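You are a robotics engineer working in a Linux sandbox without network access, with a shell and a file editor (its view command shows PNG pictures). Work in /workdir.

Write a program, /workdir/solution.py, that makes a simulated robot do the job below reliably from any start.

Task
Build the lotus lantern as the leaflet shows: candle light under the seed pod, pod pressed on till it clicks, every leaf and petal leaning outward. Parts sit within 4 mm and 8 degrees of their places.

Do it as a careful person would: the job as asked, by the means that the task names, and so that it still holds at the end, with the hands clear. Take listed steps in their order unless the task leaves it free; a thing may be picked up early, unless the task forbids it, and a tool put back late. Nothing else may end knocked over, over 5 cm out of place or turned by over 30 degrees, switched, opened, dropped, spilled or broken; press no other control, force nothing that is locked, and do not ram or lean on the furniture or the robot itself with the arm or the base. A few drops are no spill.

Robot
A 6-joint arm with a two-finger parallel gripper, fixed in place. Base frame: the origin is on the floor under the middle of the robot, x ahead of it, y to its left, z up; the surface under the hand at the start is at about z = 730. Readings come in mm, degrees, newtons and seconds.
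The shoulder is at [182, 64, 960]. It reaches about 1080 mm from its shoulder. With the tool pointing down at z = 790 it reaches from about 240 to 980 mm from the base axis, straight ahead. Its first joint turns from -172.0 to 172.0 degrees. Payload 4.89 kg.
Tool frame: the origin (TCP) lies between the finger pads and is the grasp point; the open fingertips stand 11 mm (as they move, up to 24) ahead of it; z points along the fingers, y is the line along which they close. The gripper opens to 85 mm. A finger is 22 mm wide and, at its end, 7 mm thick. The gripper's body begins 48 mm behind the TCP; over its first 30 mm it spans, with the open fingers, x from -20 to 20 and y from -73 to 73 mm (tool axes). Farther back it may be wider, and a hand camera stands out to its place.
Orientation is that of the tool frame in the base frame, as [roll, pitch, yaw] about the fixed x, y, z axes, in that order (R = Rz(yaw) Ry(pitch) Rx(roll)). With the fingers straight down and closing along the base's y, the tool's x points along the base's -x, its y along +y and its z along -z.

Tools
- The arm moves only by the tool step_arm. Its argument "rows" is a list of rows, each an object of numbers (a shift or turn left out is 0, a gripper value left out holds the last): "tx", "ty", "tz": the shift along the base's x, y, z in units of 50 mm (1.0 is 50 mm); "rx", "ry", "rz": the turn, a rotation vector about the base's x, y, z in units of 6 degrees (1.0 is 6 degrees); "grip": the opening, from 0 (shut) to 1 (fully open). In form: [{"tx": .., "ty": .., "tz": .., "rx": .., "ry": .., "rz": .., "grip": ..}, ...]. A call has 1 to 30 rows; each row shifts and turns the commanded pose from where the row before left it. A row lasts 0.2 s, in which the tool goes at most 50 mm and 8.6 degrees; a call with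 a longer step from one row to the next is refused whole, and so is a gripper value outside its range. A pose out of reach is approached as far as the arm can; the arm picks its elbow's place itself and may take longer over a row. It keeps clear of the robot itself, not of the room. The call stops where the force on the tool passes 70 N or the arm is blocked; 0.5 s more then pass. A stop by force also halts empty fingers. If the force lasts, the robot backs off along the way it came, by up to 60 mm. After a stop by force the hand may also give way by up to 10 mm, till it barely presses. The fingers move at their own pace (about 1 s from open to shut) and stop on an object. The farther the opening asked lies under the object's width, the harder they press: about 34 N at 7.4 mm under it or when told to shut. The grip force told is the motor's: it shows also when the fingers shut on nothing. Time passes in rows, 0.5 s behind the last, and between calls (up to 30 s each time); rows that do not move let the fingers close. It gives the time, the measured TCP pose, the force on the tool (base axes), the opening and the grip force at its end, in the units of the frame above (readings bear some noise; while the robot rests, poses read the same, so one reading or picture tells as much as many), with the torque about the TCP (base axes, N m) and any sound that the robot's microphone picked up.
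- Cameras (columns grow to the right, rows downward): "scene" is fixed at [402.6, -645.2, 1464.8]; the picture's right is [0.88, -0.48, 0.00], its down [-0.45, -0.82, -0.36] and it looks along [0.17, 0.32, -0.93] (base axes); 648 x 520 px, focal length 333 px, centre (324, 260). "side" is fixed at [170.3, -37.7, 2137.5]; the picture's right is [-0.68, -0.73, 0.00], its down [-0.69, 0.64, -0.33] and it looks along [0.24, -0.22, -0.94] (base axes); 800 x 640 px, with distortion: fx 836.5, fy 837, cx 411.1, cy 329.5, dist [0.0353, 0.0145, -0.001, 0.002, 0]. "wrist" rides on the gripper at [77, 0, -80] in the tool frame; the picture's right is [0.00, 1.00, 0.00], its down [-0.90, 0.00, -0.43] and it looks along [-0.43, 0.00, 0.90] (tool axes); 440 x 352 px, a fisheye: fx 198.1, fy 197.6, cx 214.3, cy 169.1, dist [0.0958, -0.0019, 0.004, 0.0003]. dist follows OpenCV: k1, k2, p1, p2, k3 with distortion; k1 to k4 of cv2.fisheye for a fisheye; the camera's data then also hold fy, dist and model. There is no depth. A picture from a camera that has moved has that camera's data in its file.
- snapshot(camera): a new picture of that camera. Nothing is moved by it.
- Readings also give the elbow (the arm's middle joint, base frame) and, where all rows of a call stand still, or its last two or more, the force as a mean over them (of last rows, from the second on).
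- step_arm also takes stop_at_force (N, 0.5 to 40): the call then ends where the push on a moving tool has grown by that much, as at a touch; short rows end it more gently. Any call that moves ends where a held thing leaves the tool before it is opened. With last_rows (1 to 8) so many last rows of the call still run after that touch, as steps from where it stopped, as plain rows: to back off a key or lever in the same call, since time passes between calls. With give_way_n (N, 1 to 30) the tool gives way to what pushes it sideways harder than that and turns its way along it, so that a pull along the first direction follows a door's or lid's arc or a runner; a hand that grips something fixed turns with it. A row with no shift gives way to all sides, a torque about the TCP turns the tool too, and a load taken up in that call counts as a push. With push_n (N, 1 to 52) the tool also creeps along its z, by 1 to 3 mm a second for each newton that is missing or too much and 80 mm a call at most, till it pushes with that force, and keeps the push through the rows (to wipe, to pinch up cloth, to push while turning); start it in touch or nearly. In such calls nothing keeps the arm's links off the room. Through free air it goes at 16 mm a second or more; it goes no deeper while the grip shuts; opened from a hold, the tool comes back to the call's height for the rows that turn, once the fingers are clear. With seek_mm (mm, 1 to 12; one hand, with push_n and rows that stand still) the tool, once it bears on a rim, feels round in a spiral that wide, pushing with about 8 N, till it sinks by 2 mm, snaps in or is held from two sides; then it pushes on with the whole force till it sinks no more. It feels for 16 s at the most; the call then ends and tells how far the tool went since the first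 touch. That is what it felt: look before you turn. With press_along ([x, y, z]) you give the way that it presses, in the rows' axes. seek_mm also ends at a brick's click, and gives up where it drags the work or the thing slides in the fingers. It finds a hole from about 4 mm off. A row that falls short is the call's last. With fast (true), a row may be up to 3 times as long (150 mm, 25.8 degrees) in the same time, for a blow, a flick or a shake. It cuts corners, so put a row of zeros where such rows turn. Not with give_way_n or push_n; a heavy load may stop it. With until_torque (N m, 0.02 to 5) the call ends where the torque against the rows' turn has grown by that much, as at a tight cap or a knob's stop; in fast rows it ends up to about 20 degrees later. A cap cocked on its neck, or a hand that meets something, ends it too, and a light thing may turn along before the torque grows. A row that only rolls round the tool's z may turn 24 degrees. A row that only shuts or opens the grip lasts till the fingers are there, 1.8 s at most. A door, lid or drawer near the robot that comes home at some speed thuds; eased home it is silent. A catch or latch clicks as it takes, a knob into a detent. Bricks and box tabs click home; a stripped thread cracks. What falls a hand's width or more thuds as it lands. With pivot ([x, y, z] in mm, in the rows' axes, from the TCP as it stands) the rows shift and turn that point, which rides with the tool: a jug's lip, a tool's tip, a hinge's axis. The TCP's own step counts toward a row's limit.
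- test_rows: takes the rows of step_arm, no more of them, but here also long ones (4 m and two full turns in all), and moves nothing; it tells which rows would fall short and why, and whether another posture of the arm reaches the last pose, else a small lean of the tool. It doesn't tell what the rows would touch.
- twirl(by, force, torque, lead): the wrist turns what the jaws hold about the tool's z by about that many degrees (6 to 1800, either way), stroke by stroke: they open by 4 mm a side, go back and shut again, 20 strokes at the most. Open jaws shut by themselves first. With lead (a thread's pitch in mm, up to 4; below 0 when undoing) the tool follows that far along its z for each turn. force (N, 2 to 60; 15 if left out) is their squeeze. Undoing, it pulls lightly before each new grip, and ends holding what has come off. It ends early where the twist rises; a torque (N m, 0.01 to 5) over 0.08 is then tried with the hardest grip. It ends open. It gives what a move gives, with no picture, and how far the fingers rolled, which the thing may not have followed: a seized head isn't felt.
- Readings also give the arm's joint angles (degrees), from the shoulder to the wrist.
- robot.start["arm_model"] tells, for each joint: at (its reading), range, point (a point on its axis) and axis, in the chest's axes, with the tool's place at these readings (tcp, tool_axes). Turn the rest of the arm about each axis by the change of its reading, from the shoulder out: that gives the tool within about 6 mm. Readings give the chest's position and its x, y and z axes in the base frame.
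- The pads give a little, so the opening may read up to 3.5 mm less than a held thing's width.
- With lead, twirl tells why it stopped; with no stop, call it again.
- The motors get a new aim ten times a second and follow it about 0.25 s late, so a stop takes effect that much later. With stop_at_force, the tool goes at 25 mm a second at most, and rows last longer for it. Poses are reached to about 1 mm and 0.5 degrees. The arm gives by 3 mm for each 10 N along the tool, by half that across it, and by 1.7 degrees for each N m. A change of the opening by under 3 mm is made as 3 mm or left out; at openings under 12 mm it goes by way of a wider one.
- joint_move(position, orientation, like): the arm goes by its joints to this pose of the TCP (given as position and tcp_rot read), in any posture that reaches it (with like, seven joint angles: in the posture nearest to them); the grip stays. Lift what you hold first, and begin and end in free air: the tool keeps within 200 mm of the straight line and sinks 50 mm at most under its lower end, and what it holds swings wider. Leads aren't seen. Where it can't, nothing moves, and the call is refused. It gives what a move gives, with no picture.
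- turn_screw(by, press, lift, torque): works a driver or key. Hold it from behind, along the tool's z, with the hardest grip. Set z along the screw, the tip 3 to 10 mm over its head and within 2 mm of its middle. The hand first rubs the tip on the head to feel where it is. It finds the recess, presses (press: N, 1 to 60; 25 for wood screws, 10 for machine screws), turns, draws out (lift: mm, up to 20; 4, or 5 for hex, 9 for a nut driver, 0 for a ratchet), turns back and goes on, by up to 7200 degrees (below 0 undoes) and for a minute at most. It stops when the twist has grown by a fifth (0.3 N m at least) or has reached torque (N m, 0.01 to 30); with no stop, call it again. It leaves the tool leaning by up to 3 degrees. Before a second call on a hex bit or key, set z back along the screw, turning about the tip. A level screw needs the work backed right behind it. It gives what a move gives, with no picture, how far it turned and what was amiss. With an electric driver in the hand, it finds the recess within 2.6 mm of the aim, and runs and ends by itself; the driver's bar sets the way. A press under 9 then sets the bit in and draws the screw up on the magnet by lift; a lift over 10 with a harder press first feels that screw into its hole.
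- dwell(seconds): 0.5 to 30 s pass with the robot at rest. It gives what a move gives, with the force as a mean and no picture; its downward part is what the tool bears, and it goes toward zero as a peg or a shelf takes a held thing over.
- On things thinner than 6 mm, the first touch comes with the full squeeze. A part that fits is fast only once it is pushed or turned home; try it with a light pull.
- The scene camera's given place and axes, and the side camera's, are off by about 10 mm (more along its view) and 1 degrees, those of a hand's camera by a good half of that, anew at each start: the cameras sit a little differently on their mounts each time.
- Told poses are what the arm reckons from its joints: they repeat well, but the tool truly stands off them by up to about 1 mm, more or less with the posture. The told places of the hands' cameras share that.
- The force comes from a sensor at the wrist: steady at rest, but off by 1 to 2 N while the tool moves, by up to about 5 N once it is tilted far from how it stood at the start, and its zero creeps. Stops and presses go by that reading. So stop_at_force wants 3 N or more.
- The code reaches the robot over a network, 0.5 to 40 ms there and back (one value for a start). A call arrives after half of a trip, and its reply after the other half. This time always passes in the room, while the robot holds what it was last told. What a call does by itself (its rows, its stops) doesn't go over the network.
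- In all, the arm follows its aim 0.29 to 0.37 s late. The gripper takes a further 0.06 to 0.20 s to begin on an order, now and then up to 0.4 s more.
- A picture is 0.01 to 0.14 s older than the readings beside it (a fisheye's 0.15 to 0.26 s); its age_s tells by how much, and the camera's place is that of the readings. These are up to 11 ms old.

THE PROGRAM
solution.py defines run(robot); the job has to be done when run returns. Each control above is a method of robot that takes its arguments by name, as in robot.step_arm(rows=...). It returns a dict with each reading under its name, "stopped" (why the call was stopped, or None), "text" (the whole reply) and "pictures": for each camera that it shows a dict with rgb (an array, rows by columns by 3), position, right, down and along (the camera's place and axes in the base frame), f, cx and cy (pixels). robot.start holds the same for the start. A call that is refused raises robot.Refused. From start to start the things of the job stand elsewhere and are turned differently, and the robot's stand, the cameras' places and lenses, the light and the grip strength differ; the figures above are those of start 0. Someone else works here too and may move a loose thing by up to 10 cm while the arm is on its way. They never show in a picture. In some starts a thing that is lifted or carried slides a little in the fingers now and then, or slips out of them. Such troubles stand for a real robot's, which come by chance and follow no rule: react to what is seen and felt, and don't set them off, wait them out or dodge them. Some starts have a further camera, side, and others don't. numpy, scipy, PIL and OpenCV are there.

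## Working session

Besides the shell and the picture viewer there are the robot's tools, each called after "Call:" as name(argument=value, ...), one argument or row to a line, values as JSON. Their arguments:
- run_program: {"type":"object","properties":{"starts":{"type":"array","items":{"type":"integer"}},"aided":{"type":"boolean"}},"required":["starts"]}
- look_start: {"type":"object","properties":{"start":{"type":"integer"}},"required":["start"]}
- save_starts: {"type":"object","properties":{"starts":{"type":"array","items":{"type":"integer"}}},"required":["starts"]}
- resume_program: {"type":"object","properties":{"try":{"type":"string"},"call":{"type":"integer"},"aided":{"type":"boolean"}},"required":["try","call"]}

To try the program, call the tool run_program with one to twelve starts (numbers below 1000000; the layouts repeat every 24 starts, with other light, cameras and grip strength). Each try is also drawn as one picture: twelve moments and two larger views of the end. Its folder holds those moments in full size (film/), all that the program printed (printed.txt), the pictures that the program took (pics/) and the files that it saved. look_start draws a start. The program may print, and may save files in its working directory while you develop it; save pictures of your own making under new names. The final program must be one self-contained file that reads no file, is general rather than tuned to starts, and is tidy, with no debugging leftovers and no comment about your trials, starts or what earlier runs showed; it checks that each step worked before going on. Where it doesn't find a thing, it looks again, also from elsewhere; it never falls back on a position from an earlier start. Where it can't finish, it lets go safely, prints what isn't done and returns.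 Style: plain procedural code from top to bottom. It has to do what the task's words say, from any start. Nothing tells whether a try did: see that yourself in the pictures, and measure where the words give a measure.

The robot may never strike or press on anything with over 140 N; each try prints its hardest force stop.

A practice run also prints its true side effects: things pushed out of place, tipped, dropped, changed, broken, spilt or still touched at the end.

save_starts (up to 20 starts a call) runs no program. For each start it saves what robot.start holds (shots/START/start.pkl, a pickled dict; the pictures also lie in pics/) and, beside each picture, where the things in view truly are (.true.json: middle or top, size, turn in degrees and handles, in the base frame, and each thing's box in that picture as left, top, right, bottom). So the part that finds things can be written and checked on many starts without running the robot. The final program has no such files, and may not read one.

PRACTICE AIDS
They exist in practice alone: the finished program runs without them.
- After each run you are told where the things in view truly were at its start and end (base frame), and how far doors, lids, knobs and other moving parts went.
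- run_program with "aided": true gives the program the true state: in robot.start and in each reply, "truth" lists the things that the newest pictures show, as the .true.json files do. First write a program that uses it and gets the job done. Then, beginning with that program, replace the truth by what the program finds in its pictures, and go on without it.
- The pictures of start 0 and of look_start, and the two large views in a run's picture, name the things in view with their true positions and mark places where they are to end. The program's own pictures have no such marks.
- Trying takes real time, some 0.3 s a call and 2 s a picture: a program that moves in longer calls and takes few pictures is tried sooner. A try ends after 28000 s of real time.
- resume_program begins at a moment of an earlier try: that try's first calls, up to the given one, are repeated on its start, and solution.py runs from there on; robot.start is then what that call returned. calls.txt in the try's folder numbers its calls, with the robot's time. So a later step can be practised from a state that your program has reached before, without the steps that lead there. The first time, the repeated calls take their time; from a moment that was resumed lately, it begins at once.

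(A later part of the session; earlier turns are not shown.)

View /workdir/v/a.png

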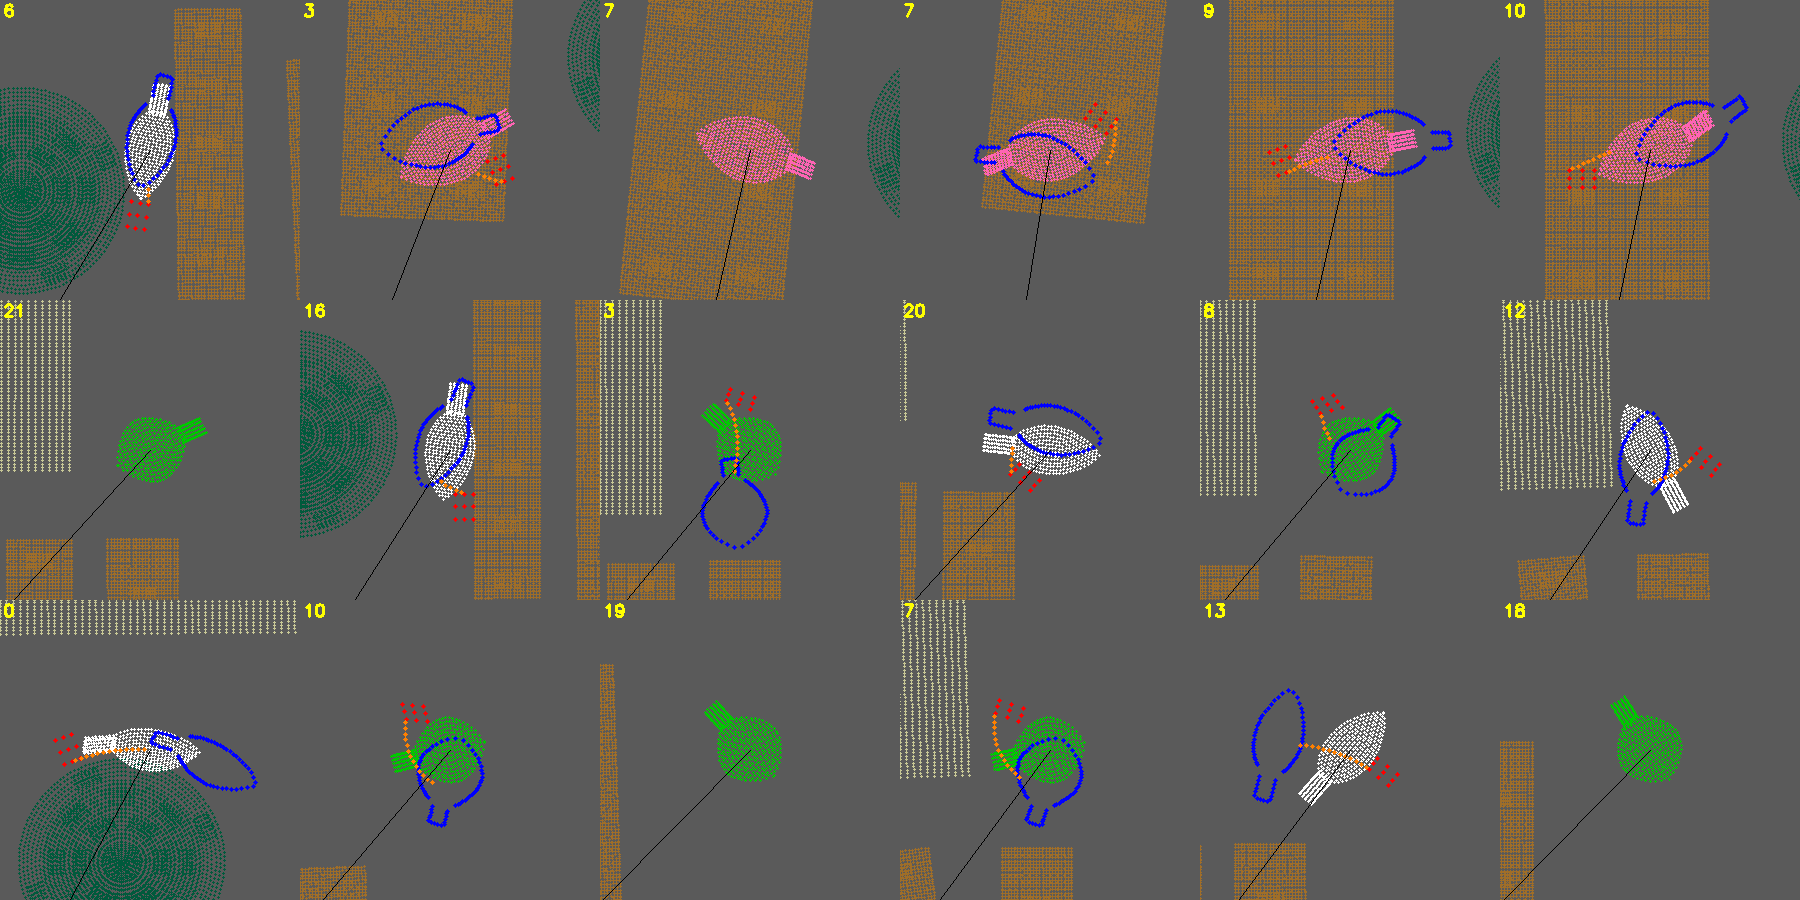

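```bash
cd /workdir && ls -la . src dev && wc -l src/*.py && cat src/a_geometry.py src/b_arm.py src/c_shapes.py
```

```text
.:
total 144
drwxr-xr-x 10 agent agent   4096 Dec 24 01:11 .
drwxr-xr-x 22 root  root    4096 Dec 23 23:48 ..
drwxr-xr-x  2 agent agent   4096 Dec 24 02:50 __pycache__
drwxr-xr-x  2 agent agent   4096 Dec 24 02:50 dev
drwxr-xr-x  2 agent agent   4096 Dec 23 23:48 pics
drwxr-xr-x 49 agent agent   4096 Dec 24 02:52 runs
drwxr-xr-x 26 agent agent   4096 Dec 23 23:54 shots
-rw-r--r--  1 agent agent 100585 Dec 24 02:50 solution.py
drwxr-xr-x  2 agent agent   4096 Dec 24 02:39 src
drwxr-xr-x  3 agent agent   4096 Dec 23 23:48 start0
drwxr-xr-x  2 agent agent   4096 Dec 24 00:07 v

dev:
total 65976
drwxr-xr-x  2 agent agent    4096 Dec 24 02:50 .
drwxr-xr-x 10 agent agent    4096 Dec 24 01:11 ..
-rw-r--r--  1 agent agent    3367 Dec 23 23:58 base.py
-rw-r--r--  1 agent agent    1268 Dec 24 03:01 brief.py
-rw-r--r--  1 agent agent    7898 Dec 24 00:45 cal.pkl
-rw-r--r--  1 agent agent    1426 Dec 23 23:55 e1.py
-rw-r--r--  1 agent agent    1789 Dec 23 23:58 e2.py
-rw-r--r--  1 agent agent    5704 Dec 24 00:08 e3.py
-rw-r--r--  1 agent agent    6001 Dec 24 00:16 e4.py
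-rw-r--r--  1 agent agent    2388 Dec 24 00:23 e5.py
-rw-r--r--  1 agent agent     775 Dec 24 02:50 e6.py
-rw-r--r--  1 agent agent     308 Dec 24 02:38 ed.py
-rw-r--r--  1 agent agent    2485 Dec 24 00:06 fitlib.py
-rw-r--r--  1 agent agent   27816 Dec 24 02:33 fix.pkl
-rw-r--r--  1 agent agent     400 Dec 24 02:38 hand.py
-rw-r--r--  1 agent agent    6608 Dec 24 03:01 hooks.py
-rw-r--r--  1 agent agent    5682 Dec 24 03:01 lab.py
-rwxr-xr-x  1 agent agent     166 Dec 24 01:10 make.sh
-rw-r--r--  1 agent agent  155008 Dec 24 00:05 mask85.npy
-rw-r--r--  1 agent agent    1003 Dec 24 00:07 models0.pkl
-rwxr-xr-x  1 agent agent     169 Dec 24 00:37 par.sh
-rw-r--r--  1 agent agent    5161 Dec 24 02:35 parts0.pkl
-rw-r--r--  1 agent agent    5161 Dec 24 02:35 parts1.pkl
-rw-r--r--  1 agent agent    5161 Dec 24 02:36 parts10.pkl
-rw-r--r--  1 agent agent    5161 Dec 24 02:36 parts11.pkl
-rw-r--r--  1 agent agent    5161 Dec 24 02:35 parts12.pkl
-rw-r--r--  1 agent agent    5161 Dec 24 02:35 parts13.pkl
-rw-r--r--  1 agent agent    5161 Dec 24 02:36 parts14.pkl
-rw-r--r--  1 agent agent    5161 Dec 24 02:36 parts15.pkl
-rw-r--r--  1 agent agent    5161 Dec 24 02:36 parts16.pkl
-rw-r--r--  1 agent agent    5161 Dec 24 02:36 parts17.pkl
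-rw-r--r--  1 agent agent    5161 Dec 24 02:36 parts18.pkl
-rw-r--r--  1 agent agent    5161 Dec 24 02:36 parts19.pkl
-rw-r--r--  1 agent agent    5161 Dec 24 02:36 parts2.pkl
-rw-r--r--  1 agent agent    5161 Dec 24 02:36 parts20.pkl
-rw-r--r--  1 agent agent    5161 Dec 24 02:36 parts21.pkl
-rw-r--r--  1 agent agent    5161 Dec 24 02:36 parts22.pkl
-rw-r--r--  1 agent agent    5161 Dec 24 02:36 parts23.pkl
-rw-r--r--  1 agent agent    5161 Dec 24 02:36 parts3.pkl
-rw-r--r--  1 agent agent    5161 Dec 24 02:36 parts4.pkl
-rw-r--r--  1 agent agent    5161 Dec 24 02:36 parts5.pkl
-rw-r--r--  1 agent agent    5161 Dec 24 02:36 parts6.pkl
-rw-r--r--  1 agent agent    5161 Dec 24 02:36 parts7.pkl
-rw-r--r--  1 agent agent    5161 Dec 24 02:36 parts8.pkl
-rw-r--r--  1 agent agent    4975 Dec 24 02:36 parts9.pkl
-rw-r--r--  1 agent agent     845 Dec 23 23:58 sheet.py
-rw-r--r--  1 agent agent     574 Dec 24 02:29 show.py
-rw-r--r--  1 agent agent     707 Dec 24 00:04 t1.py
-rw-r--r--  1 agent agent    1236 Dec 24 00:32 t10.py
-rw-r--r--  1 agent agent    1537 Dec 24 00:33 t11.py
-rw-r--r--  1 agent agent     515 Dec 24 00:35 t12.py
-rw-r--r--  1 agent agent     606 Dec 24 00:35 t13.py
-rw-r--r--  1 agent agent     624 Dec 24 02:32 t14.py
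-rw-r--r--  1 agent agent     775 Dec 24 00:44 t15.py
-rw-r--r--  1 agent agent    3737 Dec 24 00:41 t16.py
-rw-r--r--  1 agent agent     426 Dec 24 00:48 t17.py
-rw-r--r--  1 agent agent    1828 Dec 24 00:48 t18.py
-rw-r--r--  1 agent agent     591 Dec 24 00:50 t19.py
-rw-r--r--  1 agent agent    3728 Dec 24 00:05 t2.py
-rw-r--r--  1 agent agent    1077 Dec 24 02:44 t20.py
-rw-r--r--  1 agent agent     941 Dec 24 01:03 t21.py
-rw-r--r--  1 agent agent    1022 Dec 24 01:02 t22.py
-rw-r--r--  1 agent agent    1821 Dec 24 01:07 t23.py
-rw-r--r--  1 agent agent    1263 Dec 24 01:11 t24.py
-rw-r--r--  1 agent agent     627 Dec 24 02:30 t25.py
-rw-r--r--  1 agent agent    1226 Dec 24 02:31 t26.py
-rw-r--r--  1 agent agent    1065 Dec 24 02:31 t27.py
-rw-r--r--  1 agent agent     342 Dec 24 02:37 t28.py
-rw-r--r--  1 agent agent     369 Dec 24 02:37 t29.py
-rw-r--r--  1 agent agent     309 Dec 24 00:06 t3.py
-rw-r--r--  1 agent agent     897 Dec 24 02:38 t30.py
-rw-r--r--  1 agent agent     866 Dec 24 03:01 t31.py
-rw-r--r--  1 agent agent     655 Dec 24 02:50 t32.py
-rw-r--r--  1 agent agent    5939 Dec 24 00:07 t4.py
-rw-r--r--  1 agent agent    1095 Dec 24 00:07 t5.py
-rw-r--r--  1 agent agent    1912 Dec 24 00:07 t6.py
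-rw-r--r--  1 agent agent    1292 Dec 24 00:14 t7.py
-rw-r--r--  1 agent agent    1870 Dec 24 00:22 t8.py
-rw-r--r--  1 agent agent     600 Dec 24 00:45 t9.py
-rw-r--r--  1 agent agent 2792401 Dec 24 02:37 world0.pkl
-rw-r--r--  1 agent agent 2781562 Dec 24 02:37 world1.pkl
-rw-r--r--  1 agent agent 2778759 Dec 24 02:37 world10.pkl
-rw-r--r--  1 agent agent 2775457 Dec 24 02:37 world11.pkl
-rw-r--r--  1 agent agent 2778926 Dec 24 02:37 world12.pkl
-rw-r--r--  1 agent agent 2785275 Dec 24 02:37 world13.pkl
-rw-r--r--  1 agent agent 2792947 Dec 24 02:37 world14.pkl
-rw-r--r--  1 agent agent 2788381 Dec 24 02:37 world15.pkl
-rw-r--r--  1 agent agent 2778234 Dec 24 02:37 world16.pkl
-rw-r--r--  1 agent agent 2778943 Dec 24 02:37 world17.pkl
-rw-r--r--  1 agent agent 2781161 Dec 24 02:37 world18.pkl
-rw-r--r--  1 agent agent 2797419 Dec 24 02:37 world19.pkl
-rw-r--r--  1 agent agent 2795398 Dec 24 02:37 world2.pkl
-rw-r--r--  1 agent agent 2795970 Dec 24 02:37 world20.pkl
-rw-r--r--  1 agent agent 2796450 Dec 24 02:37 world21.pkl
-rw-r--r--  1 agent agent 2779565 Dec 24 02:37 world22.pkl
-rw-r--r--  1 agent agent 2788250 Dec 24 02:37 world23.pkl
-rw-r--r--  1 agent agent 2791979 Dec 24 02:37 world3.pkl
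-rw-r--r--  1 agent agent 2790489 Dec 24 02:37 world4.pkl
-rw-r--r--  1 agent agent 2788096 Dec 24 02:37 world5.pkl
-rw-r--r--  1 agent agent 2772769 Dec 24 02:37 world6.pkl
-rw-r--r--  1 agent agent 2787760 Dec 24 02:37 world7.pkl
-rw-r--r--  1 agent agent 2798009 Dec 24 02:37 world8.pkl
-rw-r--r--  1 agent agent 2798154 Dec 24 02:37 world9.pkl
-rw-r--r--  1 agent agent     884 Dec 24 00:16 xcommon.py

src:
total 112
drwxr-xr-x  2 agent agent  4096 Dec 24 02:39 .
drwxr-xr-x 10 agent agent  4096 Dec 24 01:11 ..
-rw-r--r--  1 agent agent  3784 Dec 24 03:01 a_geometry.py
-rw-r--r--  1 agent agent  4745 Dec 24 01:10 b_arm.py
-rw-r--r--  1 agent agent 10840 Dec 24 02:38 c_shapes.py
-rw-r--r--  1 agent agent  8069 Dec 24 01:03 d_vision.py
-rw-r--r--  1 agent agent 18659 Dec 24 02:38 e_find.py
-rw-r--r--  1 agent agent 19911 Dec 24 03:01 f_plan.py
-rw-r--r--  1 agent agent 13652 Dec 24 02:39 g_look.py
-rw-r--r--  1 agent agent 14028 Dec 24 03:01 h_work.py
  105 src/a_geometry.py
   94 src/b_arm.py
  184 src/c_shapes.py
  160 src/d_vision.py
  321 src/e_find.py
  368 src/f_plan.py
  269 src/g_look.py
  315 src/h_work.py
 1816 total
"""Builds the lotus lantern: candle light, seed pod, four leaves, eight pink and six white petals.

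Lengths are mm, angles degrees, forces N. A pose is a 4 x 4 matrix in the robot's base frame.
"""
import cv2
import numpy as np
from scipy.interpolate import CubicSpline
from scipy.spatial import Delaunay, cKDTree
from scipy.spatial.transform import Rotation

UP = np.array([0.0, 0.0, 1.0])


# ---------------------------------------------------------------- poses

def shift(x=0.0, y=0.0, z=0.0):
    pose = np.eye(4)
    pose[:3, 3] = x, y, z
    return pose


def turn(x=0.0, y=0.0, z=0.0):
    """The turn about a rotation vector."""
    pose = np.eye(4)
    pose[:3, :3] = cv2.Rodrigues(np.radians([float(x), float(y), float(z)]))[0]
    return pose


def inverse(pose):
    return np.linalg.inv(pose)


def apply(pose, points):
    return np.asarray(points, float) @ pose[:3, :3].T + pose[:3, 3]


def unit(vectors):
    return vectors / (np.linalg.norm(vectors, axis=-1, keepdims=True) + 1e-12)


def heading(vector):
    return np.degrees(np.arctan2(vector[1], vector[0]))


def turn_between(a, b):
    return np.degrees(cv2.Rodrigues(b[:3, :3] @ a[:3, :3].T)[0][:, 0])


def about(point, motion):
    """The motion, with its turn made about a point."""
    return shift(*point) @ motion @ shift(*-np.asarray(point, float))


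def gap(a, b, points):
    """How far apart two poses put the same points, at the most."""
    return np.linalg.norm(apply(a, points) - apply(b, points), axis=-1).max()


def circle(radius, z, count):
    angle = np.arange(count) * 2 * np.pi / count
    return np.c_[radius * np.cos(angle), radius * np.sin(angle), np.full(count, float(z))]


def grid(*axes):
    return np.stack(np.meshgrid(*axes, indexing="ij"), -1).reshape(-1, len(axes)).astype(float)


# ---------------------------------------------------------------- cameras

def make_view(picture):
    """A picture with its camera's pose; the camera's x is right, y down and z along the view."""
    pose = shift(*picture["position"])
    pose[:3, :3] = Rotation.from_matrix(np.c_[picture["right"], picture["down"], picture["along"]]).as_matrix()
    return {"rgb": np.asarray(picture["rgb"]), "pose": pose, "dist": picture.get("dist"),
            "fisheye": picture.get("model") == "fisheye",
            "focal": (float(picture["f"]), float(picture.get("fy", picture["f"]))),
            "centre": (float(picture["cx"]), float(picture["cy"]))}


def project(view, points, pose=None):
    """Pixels (column, row) of points in the base frame."""
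    pose = (view["pose"] if pose is None else pose).astype(points.dtype)
    x, y, depth = pose[:3, :3].T @ (points.reshape(-1, 3).T - pose[:3, 3:])
    radius, k = np.sqrt(x * x + y * y) + 1e-6, view["dist"]
    if view["fisheye"]:
        angle = np.arctan2(radius, depth)
        a2 = angle * angle
        scale = angle * (1 + a2 * (k[0] + a2 * (k[1] + a2 * (k[2] + a2 * k[3])))) / radius
    else:
        scale = 1 / np.maximum(depth, 1.0)
        if k is not None:
            r2 = np.minimum((radius * scale) ** 2, 2.0)
            scale = scale * (1 + r2 * (k[0] + r2 * (k[1] + r2 * k[4])))
    pixels = [flat * scale * focal + centre for flat, focal, centre in zip((x, y), view["focal"], view["centre"])]
    return np.stack(pixels, -1).reshape(points.shape[:-1] + (2,))


def sample(image, pixels):
    """The image's values at pixels, zero outside it."""
    flat = np.clip(pixels.reshape(-1, 2), -9, 9999).astype(np.float32)
    count = len(flat)
    padded = np.zeros((-(-count // 512) * 512 or 512, 2), np.float32)
    padded[:count] = flat
    values = cv2.remap(image, padded.reshape(-1, 512, 2), None, cv2.INTER_LINEAR)
    return values.reshape((-1,) + image.shape[2:])[:count].reshape(pixels.shape[:-1] + image.shape[2:])


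# ---------------------------------------------------------------- arm

AXIS = np.array([60.0, 0.0, 960.0])  # where the axes of the first two joints meet
UPPER_ARM, FOREARM, SIDESTEP, WRIST, HAND = 425.0, 392.2, 134.0, 100.0, 242.0
JOINT_LOW = np.array([-165.0, -60.0, 12.0, -60.0, 20.0, -177.0])
JOINT_HIGH = np.array([165.0, 105.0, 150.0, 195.0, 160.0, 177.0])


def posture(tools):
    """For tool poses: the joint angles, their least room to the limits, and the bends of the arm."""
    along, centre = tools[..., :3, 2], tools[..., :3, 3] - HAND * tools[..., :3, 2] - AXIS
    spread = np.hypot(centre[..., 0], centre[..., 1])
    q1 = np.arctan2(centre[..., 1], centre[..., 0]) - np.arcsin(SIDESTEP / np.maximum(spread, SIDESTEP))
    out = np.stack([np.cos(q1), np.sin(q1), 0 * q1], -1)
    side = np.cross(UP, out)
    link = unit(np.cross(along, side))
    wrist = centre - WRIST * link
    far, high = (wrist * out).sum(-1), wrist[..., 2]
    q3 = np.arccos(np.clip((far ** 2 + high ** 2 - UPPER_ARM ** 2 - FOREARM ** 2) / (2 * UPPER_ARM * FOREARM), -1, 1))
    q2 = np.arctan2(far, high) - np.arctan2(FOREARM * np.sin(q3), UPPER_ARM + FOREARM * np.cos(q3))
    q4 = q2 + q3 + np.arctan2(link[..., 2], (link * out).sum(-1))
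    q5 = np.arccos(np.clip((along * side).sum(-1), -1, 1))
    q6 = np.arctan2((link * tools[..., :3, 1]).sum(-1), -(link * tools[..., :3, 0]).sum(-1))
    angles = np.degrees(np.stack([q1, q2, q3, q4, q5, q6], -1))
    room = np.minimum(np.minimum(angles - JOINT_LOW, JOINT_HIGH - angles).min(-1), (spread - 230) / 5)
    elbow = UPPER_ARM * (out * np.sin(q2)[..., None] + UP * np.cos(q2)[..., None])
    return angles, room, np.stack([elbow, wrist - SIDESTEP * side, wrist, centre], -2) + AXIS


def take_reading(job, reply):
    tool = shift(*reply["position"])
    tool[:3, :3] = Rotation.from_euler("xyz", reply["tcp_rot"], degrees=True).as_matrix()
    job.update(tool=tool, width=reply["gripper_width"], text=reply.get("text", ""),
               force=np.array(reply.get("mean force", reply["contact_force"]), float))


def send(job, poses, opening=None, rest=0, **options):
    """Moves through the poses, a row each. Tells whether all rows were carried out."""
    poses = list(poses)
    poses += [poses[-1] if poses else job["aim"]] * rest
    for first in range(0, len(poses), 30):
        rows = []
        for pose in poses[first:first + 30]:
            step = np.r_[(pose[:3, 3] - job["aim"][:3, 3]) / 50, turn_between(job["aim"], pose) / 6]
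            rows.append(dict(zip(("tx", "ty", "tz", "rx", "ry", "rz"), np.round(step, 6).tolist())))
            job["aim"] = pose
        if opening is not None:
            rows[0]["grip"] = float(np.clip(opening / 85, 0, 1))
        reply = job["robot"].step_arm(rows=rows, **options)
        take_reading(job, reply)
        if reply["stopped"] or "out of reach" in reply["text"] or gap(job["aim"], job["tool"], circle(50, 0, 3)) > 25:
            job["aim"] = job["tool"]
            return False
    return True


def line(start, goal, step=30.0, swing=7.5):
    """Poses along the straight way to the goal."""
    way, twist = goal[:3, 3] - start[:3, 3], turn_between(start, goal)
    count = int(max(1, np.ceil(np.linalg.norm(way) / step), np.ceil(np.linalg.norm(twist) / swing)))
    return [shift(*way * k / count) @ about(start[:3, 3], turn(*twist * k / count)) @ start
            for k in range(1, count + 1)]


def sweep(start, goal, bow):
    """Poses along a way that bows to one side; the hand spins the way round that the wrist's last joint allows."""
    ends = []
    for pose in (start, goal):
        axis = np.cross(-UP, pose[:3, 2])
        lean = unit(axis) * np.degrees(np.arctan2(np.linalg.norm(axis), -pose[2, 2]))
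        facing = heading((turn(*-lean) @ pose)[:3, 0])
        angles = posture(pose)[0]
        facing += 360 * np.round((angles[0] + 180 - angles[5] - facing) / 360)
        ends.append(np.r_[pose[:3, 3], lean, facing])
    change = ends[1] - ends[0]
    count = int(max(1, np.ceil(np.linalg.norm(change[:3]) * np.hypot(1, np.pi * bow) / 46),
                    np.ceil(np.linalg.norm(change[3:]) / 8.2)))
    while True:
        values = np.linspace(*ends, count + 1)
        values[:, :3] += np.outer(bow * np.sin(np.linspace(0, np.pi, count + 1)), np.cross(UP, change[:3]))
        poses = [shift(*v[:3]) @ turn(*v[3:6]) @ turn(z=v[6]) @ turn(x=180) for v in values]
        if max(np.linalg.norm(turn_between(a, b)) for a, b in zip(poses, poses[1:])) < 8.5:
            return np.array(poses)
        count += 1


def move(job, goal, step=30.0, **options):
    return send(job, line(job["aim"], goal, step), **options)


def set_grip(job, opening):
    return send(job, [], opening=opening, rest=1)


# ---------------------------------------------------------------- shapes

TABLE = 729.7
SOCKET_DEPTH = 14.0
RING_TOP = 50.0  # the height of the ring in the base's middle; the candle goes into it and the pod over it
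DEPTHS = {"candle": 10.0, "pod": 12.0, "green": SOCKET_DEPTH, "pink": SOCKET_DEPTH, "white": SOCKET_DEPTH}
SAG = 3.0  # how far a petal tips outward in its socket
# The base's rings of sockets: count, radius, heading of the first, height of their mouths.
RINGS = {"green": (4, 78.0, 22.5, 30.0), "pink": (8, 56.0, 0.0, 42.0), "white": (6, 34.0, 30.0, 54.0)}
COUNTS = {"candle": 1, "pod": 1, "green": 4, "pink": 8, "white": 6}  # in the leaflet's order
TAB = (2.35, 6.85, 26.0)  # half its thickness, half its width, its length
WIRE = 0.8  # the radius of the wire round a blade
LEAFLET_HALF_WIDTH, LEAFLET_LENGTH, LEAFLET_LEAN = 211.0, 305.0, 30.0
TIERS = ((89.0, 16.0), (68.0, 28.0), (46.0, 40.0))


def finger_tip(width):
    """How far the fingertips stand ahead of the TCP."""
    return np.sqrt(56.8 ** 2 - (width / 2 - 5.4) ** 2) - 32.0


def hand_pieces(width):
    """One half of the hand as convex pieces: half their breadth along the tool's x, and their y-z outline."""
    y, z = width / 2, finger_tip(width)
    return [(11.0, np.array([(y, z), (y + 7.5, z), (y + 7.5, z - 38), (y, z - 38)])),
            (10.5, np.array([(y + 7, z - 18), (y + 13, z - 18), (y + 29.5, z - 48), (y + 2, z - 48)])),
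            (19.5, np.array([(y + 3, z - 40), (y + 13, z - 42), (24, -82), (5, -76)])),
            (13.5, np.array([(y + 2, z - 45), (y + 27, z - 45), (y + 32, z - 50), (69 + y / 8, -84), (10, -88)])),
            (38.0, np.array([(0, -63), (22, -63), (42, -90), (42, -160), (0, -160)]))]


def corners(piece):
    half, outline = piece
    return np.vstack([np.c_[np.full(len(outline), x), outline] for x in (-half, half)])


def block(low, high, pitch):
    """Points on the faces of a box."""
    points = grid(*[np.linspace(a, b, int(np.ceil((b - a) / pitch)) + 1) for a, b in zip(low, high)])
    return points[(np.isclose(points, low) | np.isclose(points, high)).any(1)]


def drum(radius, low, high, pitch):
    """Points on the side and the top of an upright cylinder."""
    rings = [(radius, z) for z in np.linspace(low, high, int((high - low) / pitch) + 2)]
    rings += [(r, high) for r in np.arange(radius - pitch, 0, -pitch)]
    return np.vstack([circle(r, z, int(2 * np.pi * r / pitch) + 2) for r, z in rings])


def petal_shape(colour, root, lean, length, half_widths, rim_bow, rib_bow, rest_tilt):
    """A petal in its own frame: the origin at the tab's end, z up the tab, and leaning toward x."""
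    blade = shift(root[0], 0, root[1]) @ turn(y=lean)
    half_width = CubicSpline([0, .04, .12, .25, .42, .6, .78, .92, 1], half_widths + [0.3])

    def on_blade(along, across):
        along, across = np.broadcast_arrays(along, across)
        rim = 4 * along * (1 - along) * np.polyval(rim_bow, 2 * along - 1)
        rib = 4 * along * (1 - along) * np.polyval(rib_bow[:3], 2 * along - 1) + rib_bow[3]
        return apply(blade, np.stack([rib + (rim - rib) * across ** 2, across * half_width(along), along * length], -1))

    def curve(along, across):
        points = on_blade(along, across)
        tangents = unit(on_blade(along + 0.001, across) - points)
        outward = points - on_blade(along, across - np.copysign(0.1, across))
        return np.array([points, tangents, unit(np.cross(np.cross(tangents, outward), tangents))])

    fine = np.linspace(0, 1, 201)
    widest = fine[half_width(fine).argmax()]
    steps = np.linspace(0.17, 0.985, 24) ** 1.5
    rim = curve(np.r_[steps, steps], np.repeat([1.0, -1.0], 24))
    sheet = np.vstack([on_blade(along, np.linspace(-1, 1, int(half_width(along) / 1.6) + 2))
                       for along in np.linspace(0, 1, int(length / 2.8))])
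    skin = on_blade(*grid(np.linspace(0.2, 0.8, 4), [-0.5, 0.5]).T)
    tab = block((-TAB[0], -TAB[1], 0), TAB, 30)
    outward = np.repeat([(0, -1, 0), (0, 1, 0), (0, 0, -1)], [6, 6, 4], axis=0)
    face = np.vstack([grid(TAB[:1], [-TAB[1], TAB[1]], np.linspace(2, 20, 6)), grid(TAB[:1], [-4.5, -1.5, 1.5, 4.5], [0])])
    centre = on_blade(widest, 1.0) * (1, 0, 1)
    return {"centre": centre, "grip": centre, "width": 2 * half_width(widest) + 0.2, "rest": turn(y=rest_tilt),
            "overturned": turn(y=-90 - lean), "flip": about(centre, turn(*180 * blade[:3, 2])),
            "rim": rim, "rib": curve(np.linspace(0.12, 0.9, 12), 0.0),
            "tab": np.array([face, np.cross((1, 0, 0), outward), outward]),
            "cloud": np.vstack([sheet, block(tab[0], TAB, 3.6)]), "hulls": [np.vstack([rim[0], sheet[::7]]), tab],
            "pattern": [(colour, 1.0, np.vstack([skin, (rim[0] - 3 * rim[2])[1::3]])),
                        (colour, -0.6, (rim[0] + 2.5 * rim[2])[2::3]),
                        ("edge", 0.5, np.vstack([rim[0][::4], on_blade(np.linspace(0.15, 0.85, 6), 0.0)])),
                        ("edge", -0.3, skin),
                        ("pale", 0.3, grid([0], [-4, 4], [3, 11, 19])),
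                        ("pale", -0.1, np.array([(0, 11, 6), (0, -11, 6), (0, 0, -5)]))]}


def round_shape(colour, body, top, grip_height):
    """A round part that stands on its frame's origin: a body and a top, each by its radius and the height of its end."""
    (radius, height), widest = body, max(body[0], top[0])
    return {"centre": height / 2 * UP, "grip": grip_height * UP, "width": 2 * widest, "rest": np.eye(4),
            "hulls": [np.vstack([circle(r, z, 36) for z in ends]) for r, *ends in ((*body, 0), (*top, height))],
            "cloud": np.vstack([drum(radius, 0, height, 3.0), drum(top[0], height, top[1], 2.7)]),
            "pattern": [(colour, 1.2, np.vstack([circle(0.72 * radius, share * height, 8) for share in (.1, .55, 1)])),
                        (colour, -0.8, np.vstack([circle(radius + 5, -2, 10), circle(widest + 5, grip_height + 6, 10)]))]}


def rack_shape(half_width, first, pitch, count, rows):
    sockets = grid(first + pitch * np.arange(count), rows, [0])
    cloud = [block((-142, -half_width, z), (142, half_width, z), pitch) for z, pitch in ((12, 2.8), (6, 6.0))]
    cloud += [socket + block((-5.7, -10.3, 12), (5.7, 10.3, 26), 3.6) for socket in sockets]
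    border = np.vstack([grid(np.linspace(-.9, .9, 8), [-1, 1], [1]), grid([-1, 1], [-.6, 0, .6], [1])])
    return {"centre": np.zeros(3), "cloud": np.vstack(cloud),
            "pattern": [("dark", 1.0, np.vstack([socket + grid([-3.5, 3.5], [-8, 8], [22]) for socket in sockets])),
                        ("dark", -0.5, np.vstack([socket + grid([-14, 14], [-17, 17], [16]) for socket in sockets])),
                        ("board", 1.0, border * (138, half_width - 4, 12)),
                        ("board", -1.0, border * (147, half_width + 5, 8))]}


def stand_shape():
    """The other kit's stand: two rails with three loose wire hoops on them."""
    def hoops(extra, pitch):
        return np.vstack([circle(r + extra, 32, int(6.3 * r / pitch)) + (x, 0, 0) for x, r in ((-79, 69), (-79, 40), (79, 56))])

    return {"centre": np.zeros(3),
            "cloud": np.vstack([block((-152, -31, 0), (152, 31, 34), 4.0), hoops(4, 2.5) + 2 * UP, hoops(4, 2.5) - 3 * UP]),
            "pattern": [("pale", 1.0, hoops(0, 16)), ("pale", -1.0, np.vstack([hoops(-8, 32), hoops(8, 32)]))]}


def leaflet_shape():
    """A leaflet stands like a tent; its frame lies in the middle of its front edge, with x to the back."""
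    half, face = LEAFLET_HALF_WIDTH, turn(y=LEAFLET_LEAN)
    front = apply(face, block((0, -half, 0), (0, half, LEAFLET_LENGTH), 6.0))
    sides = np.eye(4), shift(2 * front[:, 0].max()) @ turn(z=180)
    margins = [np.vstack([grid([0], np.linspace(-.9, .9, 14) * half, [inset]),
                          grid([0], [inset - half, half - inset], np.linspace(20, 140, 5))]) for inset in (4, 20, -4, -20)]
    return {"centre": np.zeros(3), "cloud": np.vstack([apply(side, front) for side in sides]),
            "hulls": [apply(side @ face, corner + block((0, 0, 0), (0, half / 3, 75), 40)) for side in sides
                      for corner in grid([0], np.arange(-3, 3) * half / 3, [0, 75, 150])],
            "pattern": [("white", 1.0, apply(face, np.vstack(margins[:2]))),
                        ("white", -1.0, apply(face, np.vstack(margins[2:])))]}


def seat(kind, number):
    """The place of a part in the lantern, in the frame of the lantern's base."""
    if kind not in RINGS:
        return shift(z=RING_TOP - DEPTHS[kind])
    count, radius, first, top = RINGS[kind]
    return turn(z=first + 360 * number / count) @ shift(radius, 0, top - SOCKET_DEPTH)


def socket_edges():
    """Points on the edges of the base's golden rims, the way along them and the way out of the gold."""
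    points, outward = [], []
    for kind, ring in RINGS.items():
        for number in range(ring[0]):
            mouth = seat(kind, number) @ shift(z=SOCKET_DEPTH)
            for x, y, sign in ((5.7, 10.25, 1), (2.85, 7.3, -1), (-5.7, -10.25, -1), (-2.85, -7.3, 1)):
                points.append(apply(mouth, [(x, -.6 * y, 0), (x, 0, 0), (x, .6 * y, 0), (-.3 * x, y, 0), (.3 * x, y, 0)]))
                outward.append(sign * mouth[:3, [0, 0, 0, 1, 1]].T)
    for radius, sign in ((15.5, 1), (11.4, -1)):
        points.append(circle(radius, RING_TOP, 24))
        outward.append(circle(sign, 0, 24))
    return np.vstack(points), np.cross(UP, np.vstack(outward)), np.vstack(outward)


def base_cloud():
    tiers = [drum(radius, top - 14, top, 3.6) for radius, top in TIERS] + [drum(15.5, 40, RING_TOP, 3.6)]
    socket = block((-5.7, -10.3, 0), (5.7, 10.3, SOCKET_DEPTH), 3.6)
    return np.vstack(tiers + [apply(seat(kind, k), socket) for kind in RINGS for k in range(RINGS[kind][0])])


SOCKET_EDGES = socket_edges()
SHAPES = {
    "green": petal_shape("green", (-0.75, 26.2), 63.65, 64.84, [5.08, 9.63, 15.8, 22.67, 27.52, 26.96, 20.09, 9.93],
                         [-0.69, -0.4, -1.94], [-0.64, -0.7, 2.48, 1.38], 43.0),
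    "pink": petal_shape("pink", (-1.35, 25.9), 39.08, 85.47, [4.94, 11.09, 18.15, 24.3, 27.26, 25.1, 17.97, 8.77],
                        [-0.88, 0.46, 3.77], [-0.87, -0.93, 7.34, 2.19], 58.0),
    "white": petal_shape("white", (-1.6, 25.5), 18.93, 76.06, [4.91, 9.32, 14.29, 18.62, 20.61, 19.04, 13.79, 6.8],
                         [-0.94, 0.23, 4.93], [0.35, -0.6, 8.07, 1.19], 72.0),
    "candle": round_shape("red", (11.1, 26.0), (2.8, 41.0), 22.0),
    "pod": round_shape("yellow", (18.5, 49.0), (22.3, 56.0), 53.0),
    "base": {"centre": np.zeros(3), "cloud": base_cloud()},
    "leaflet": leaflet_shape(),
    "stand": stand_shape(),
    "pink rack": rack_shape(70, -115, 72.0, 4, [-40, 40]),
    "white rack": rack_shape(28, -122, 49.3, 6, [0]),
    "green rack": rack_shape(30, -116, 70.0, 4, [0]),
}
```

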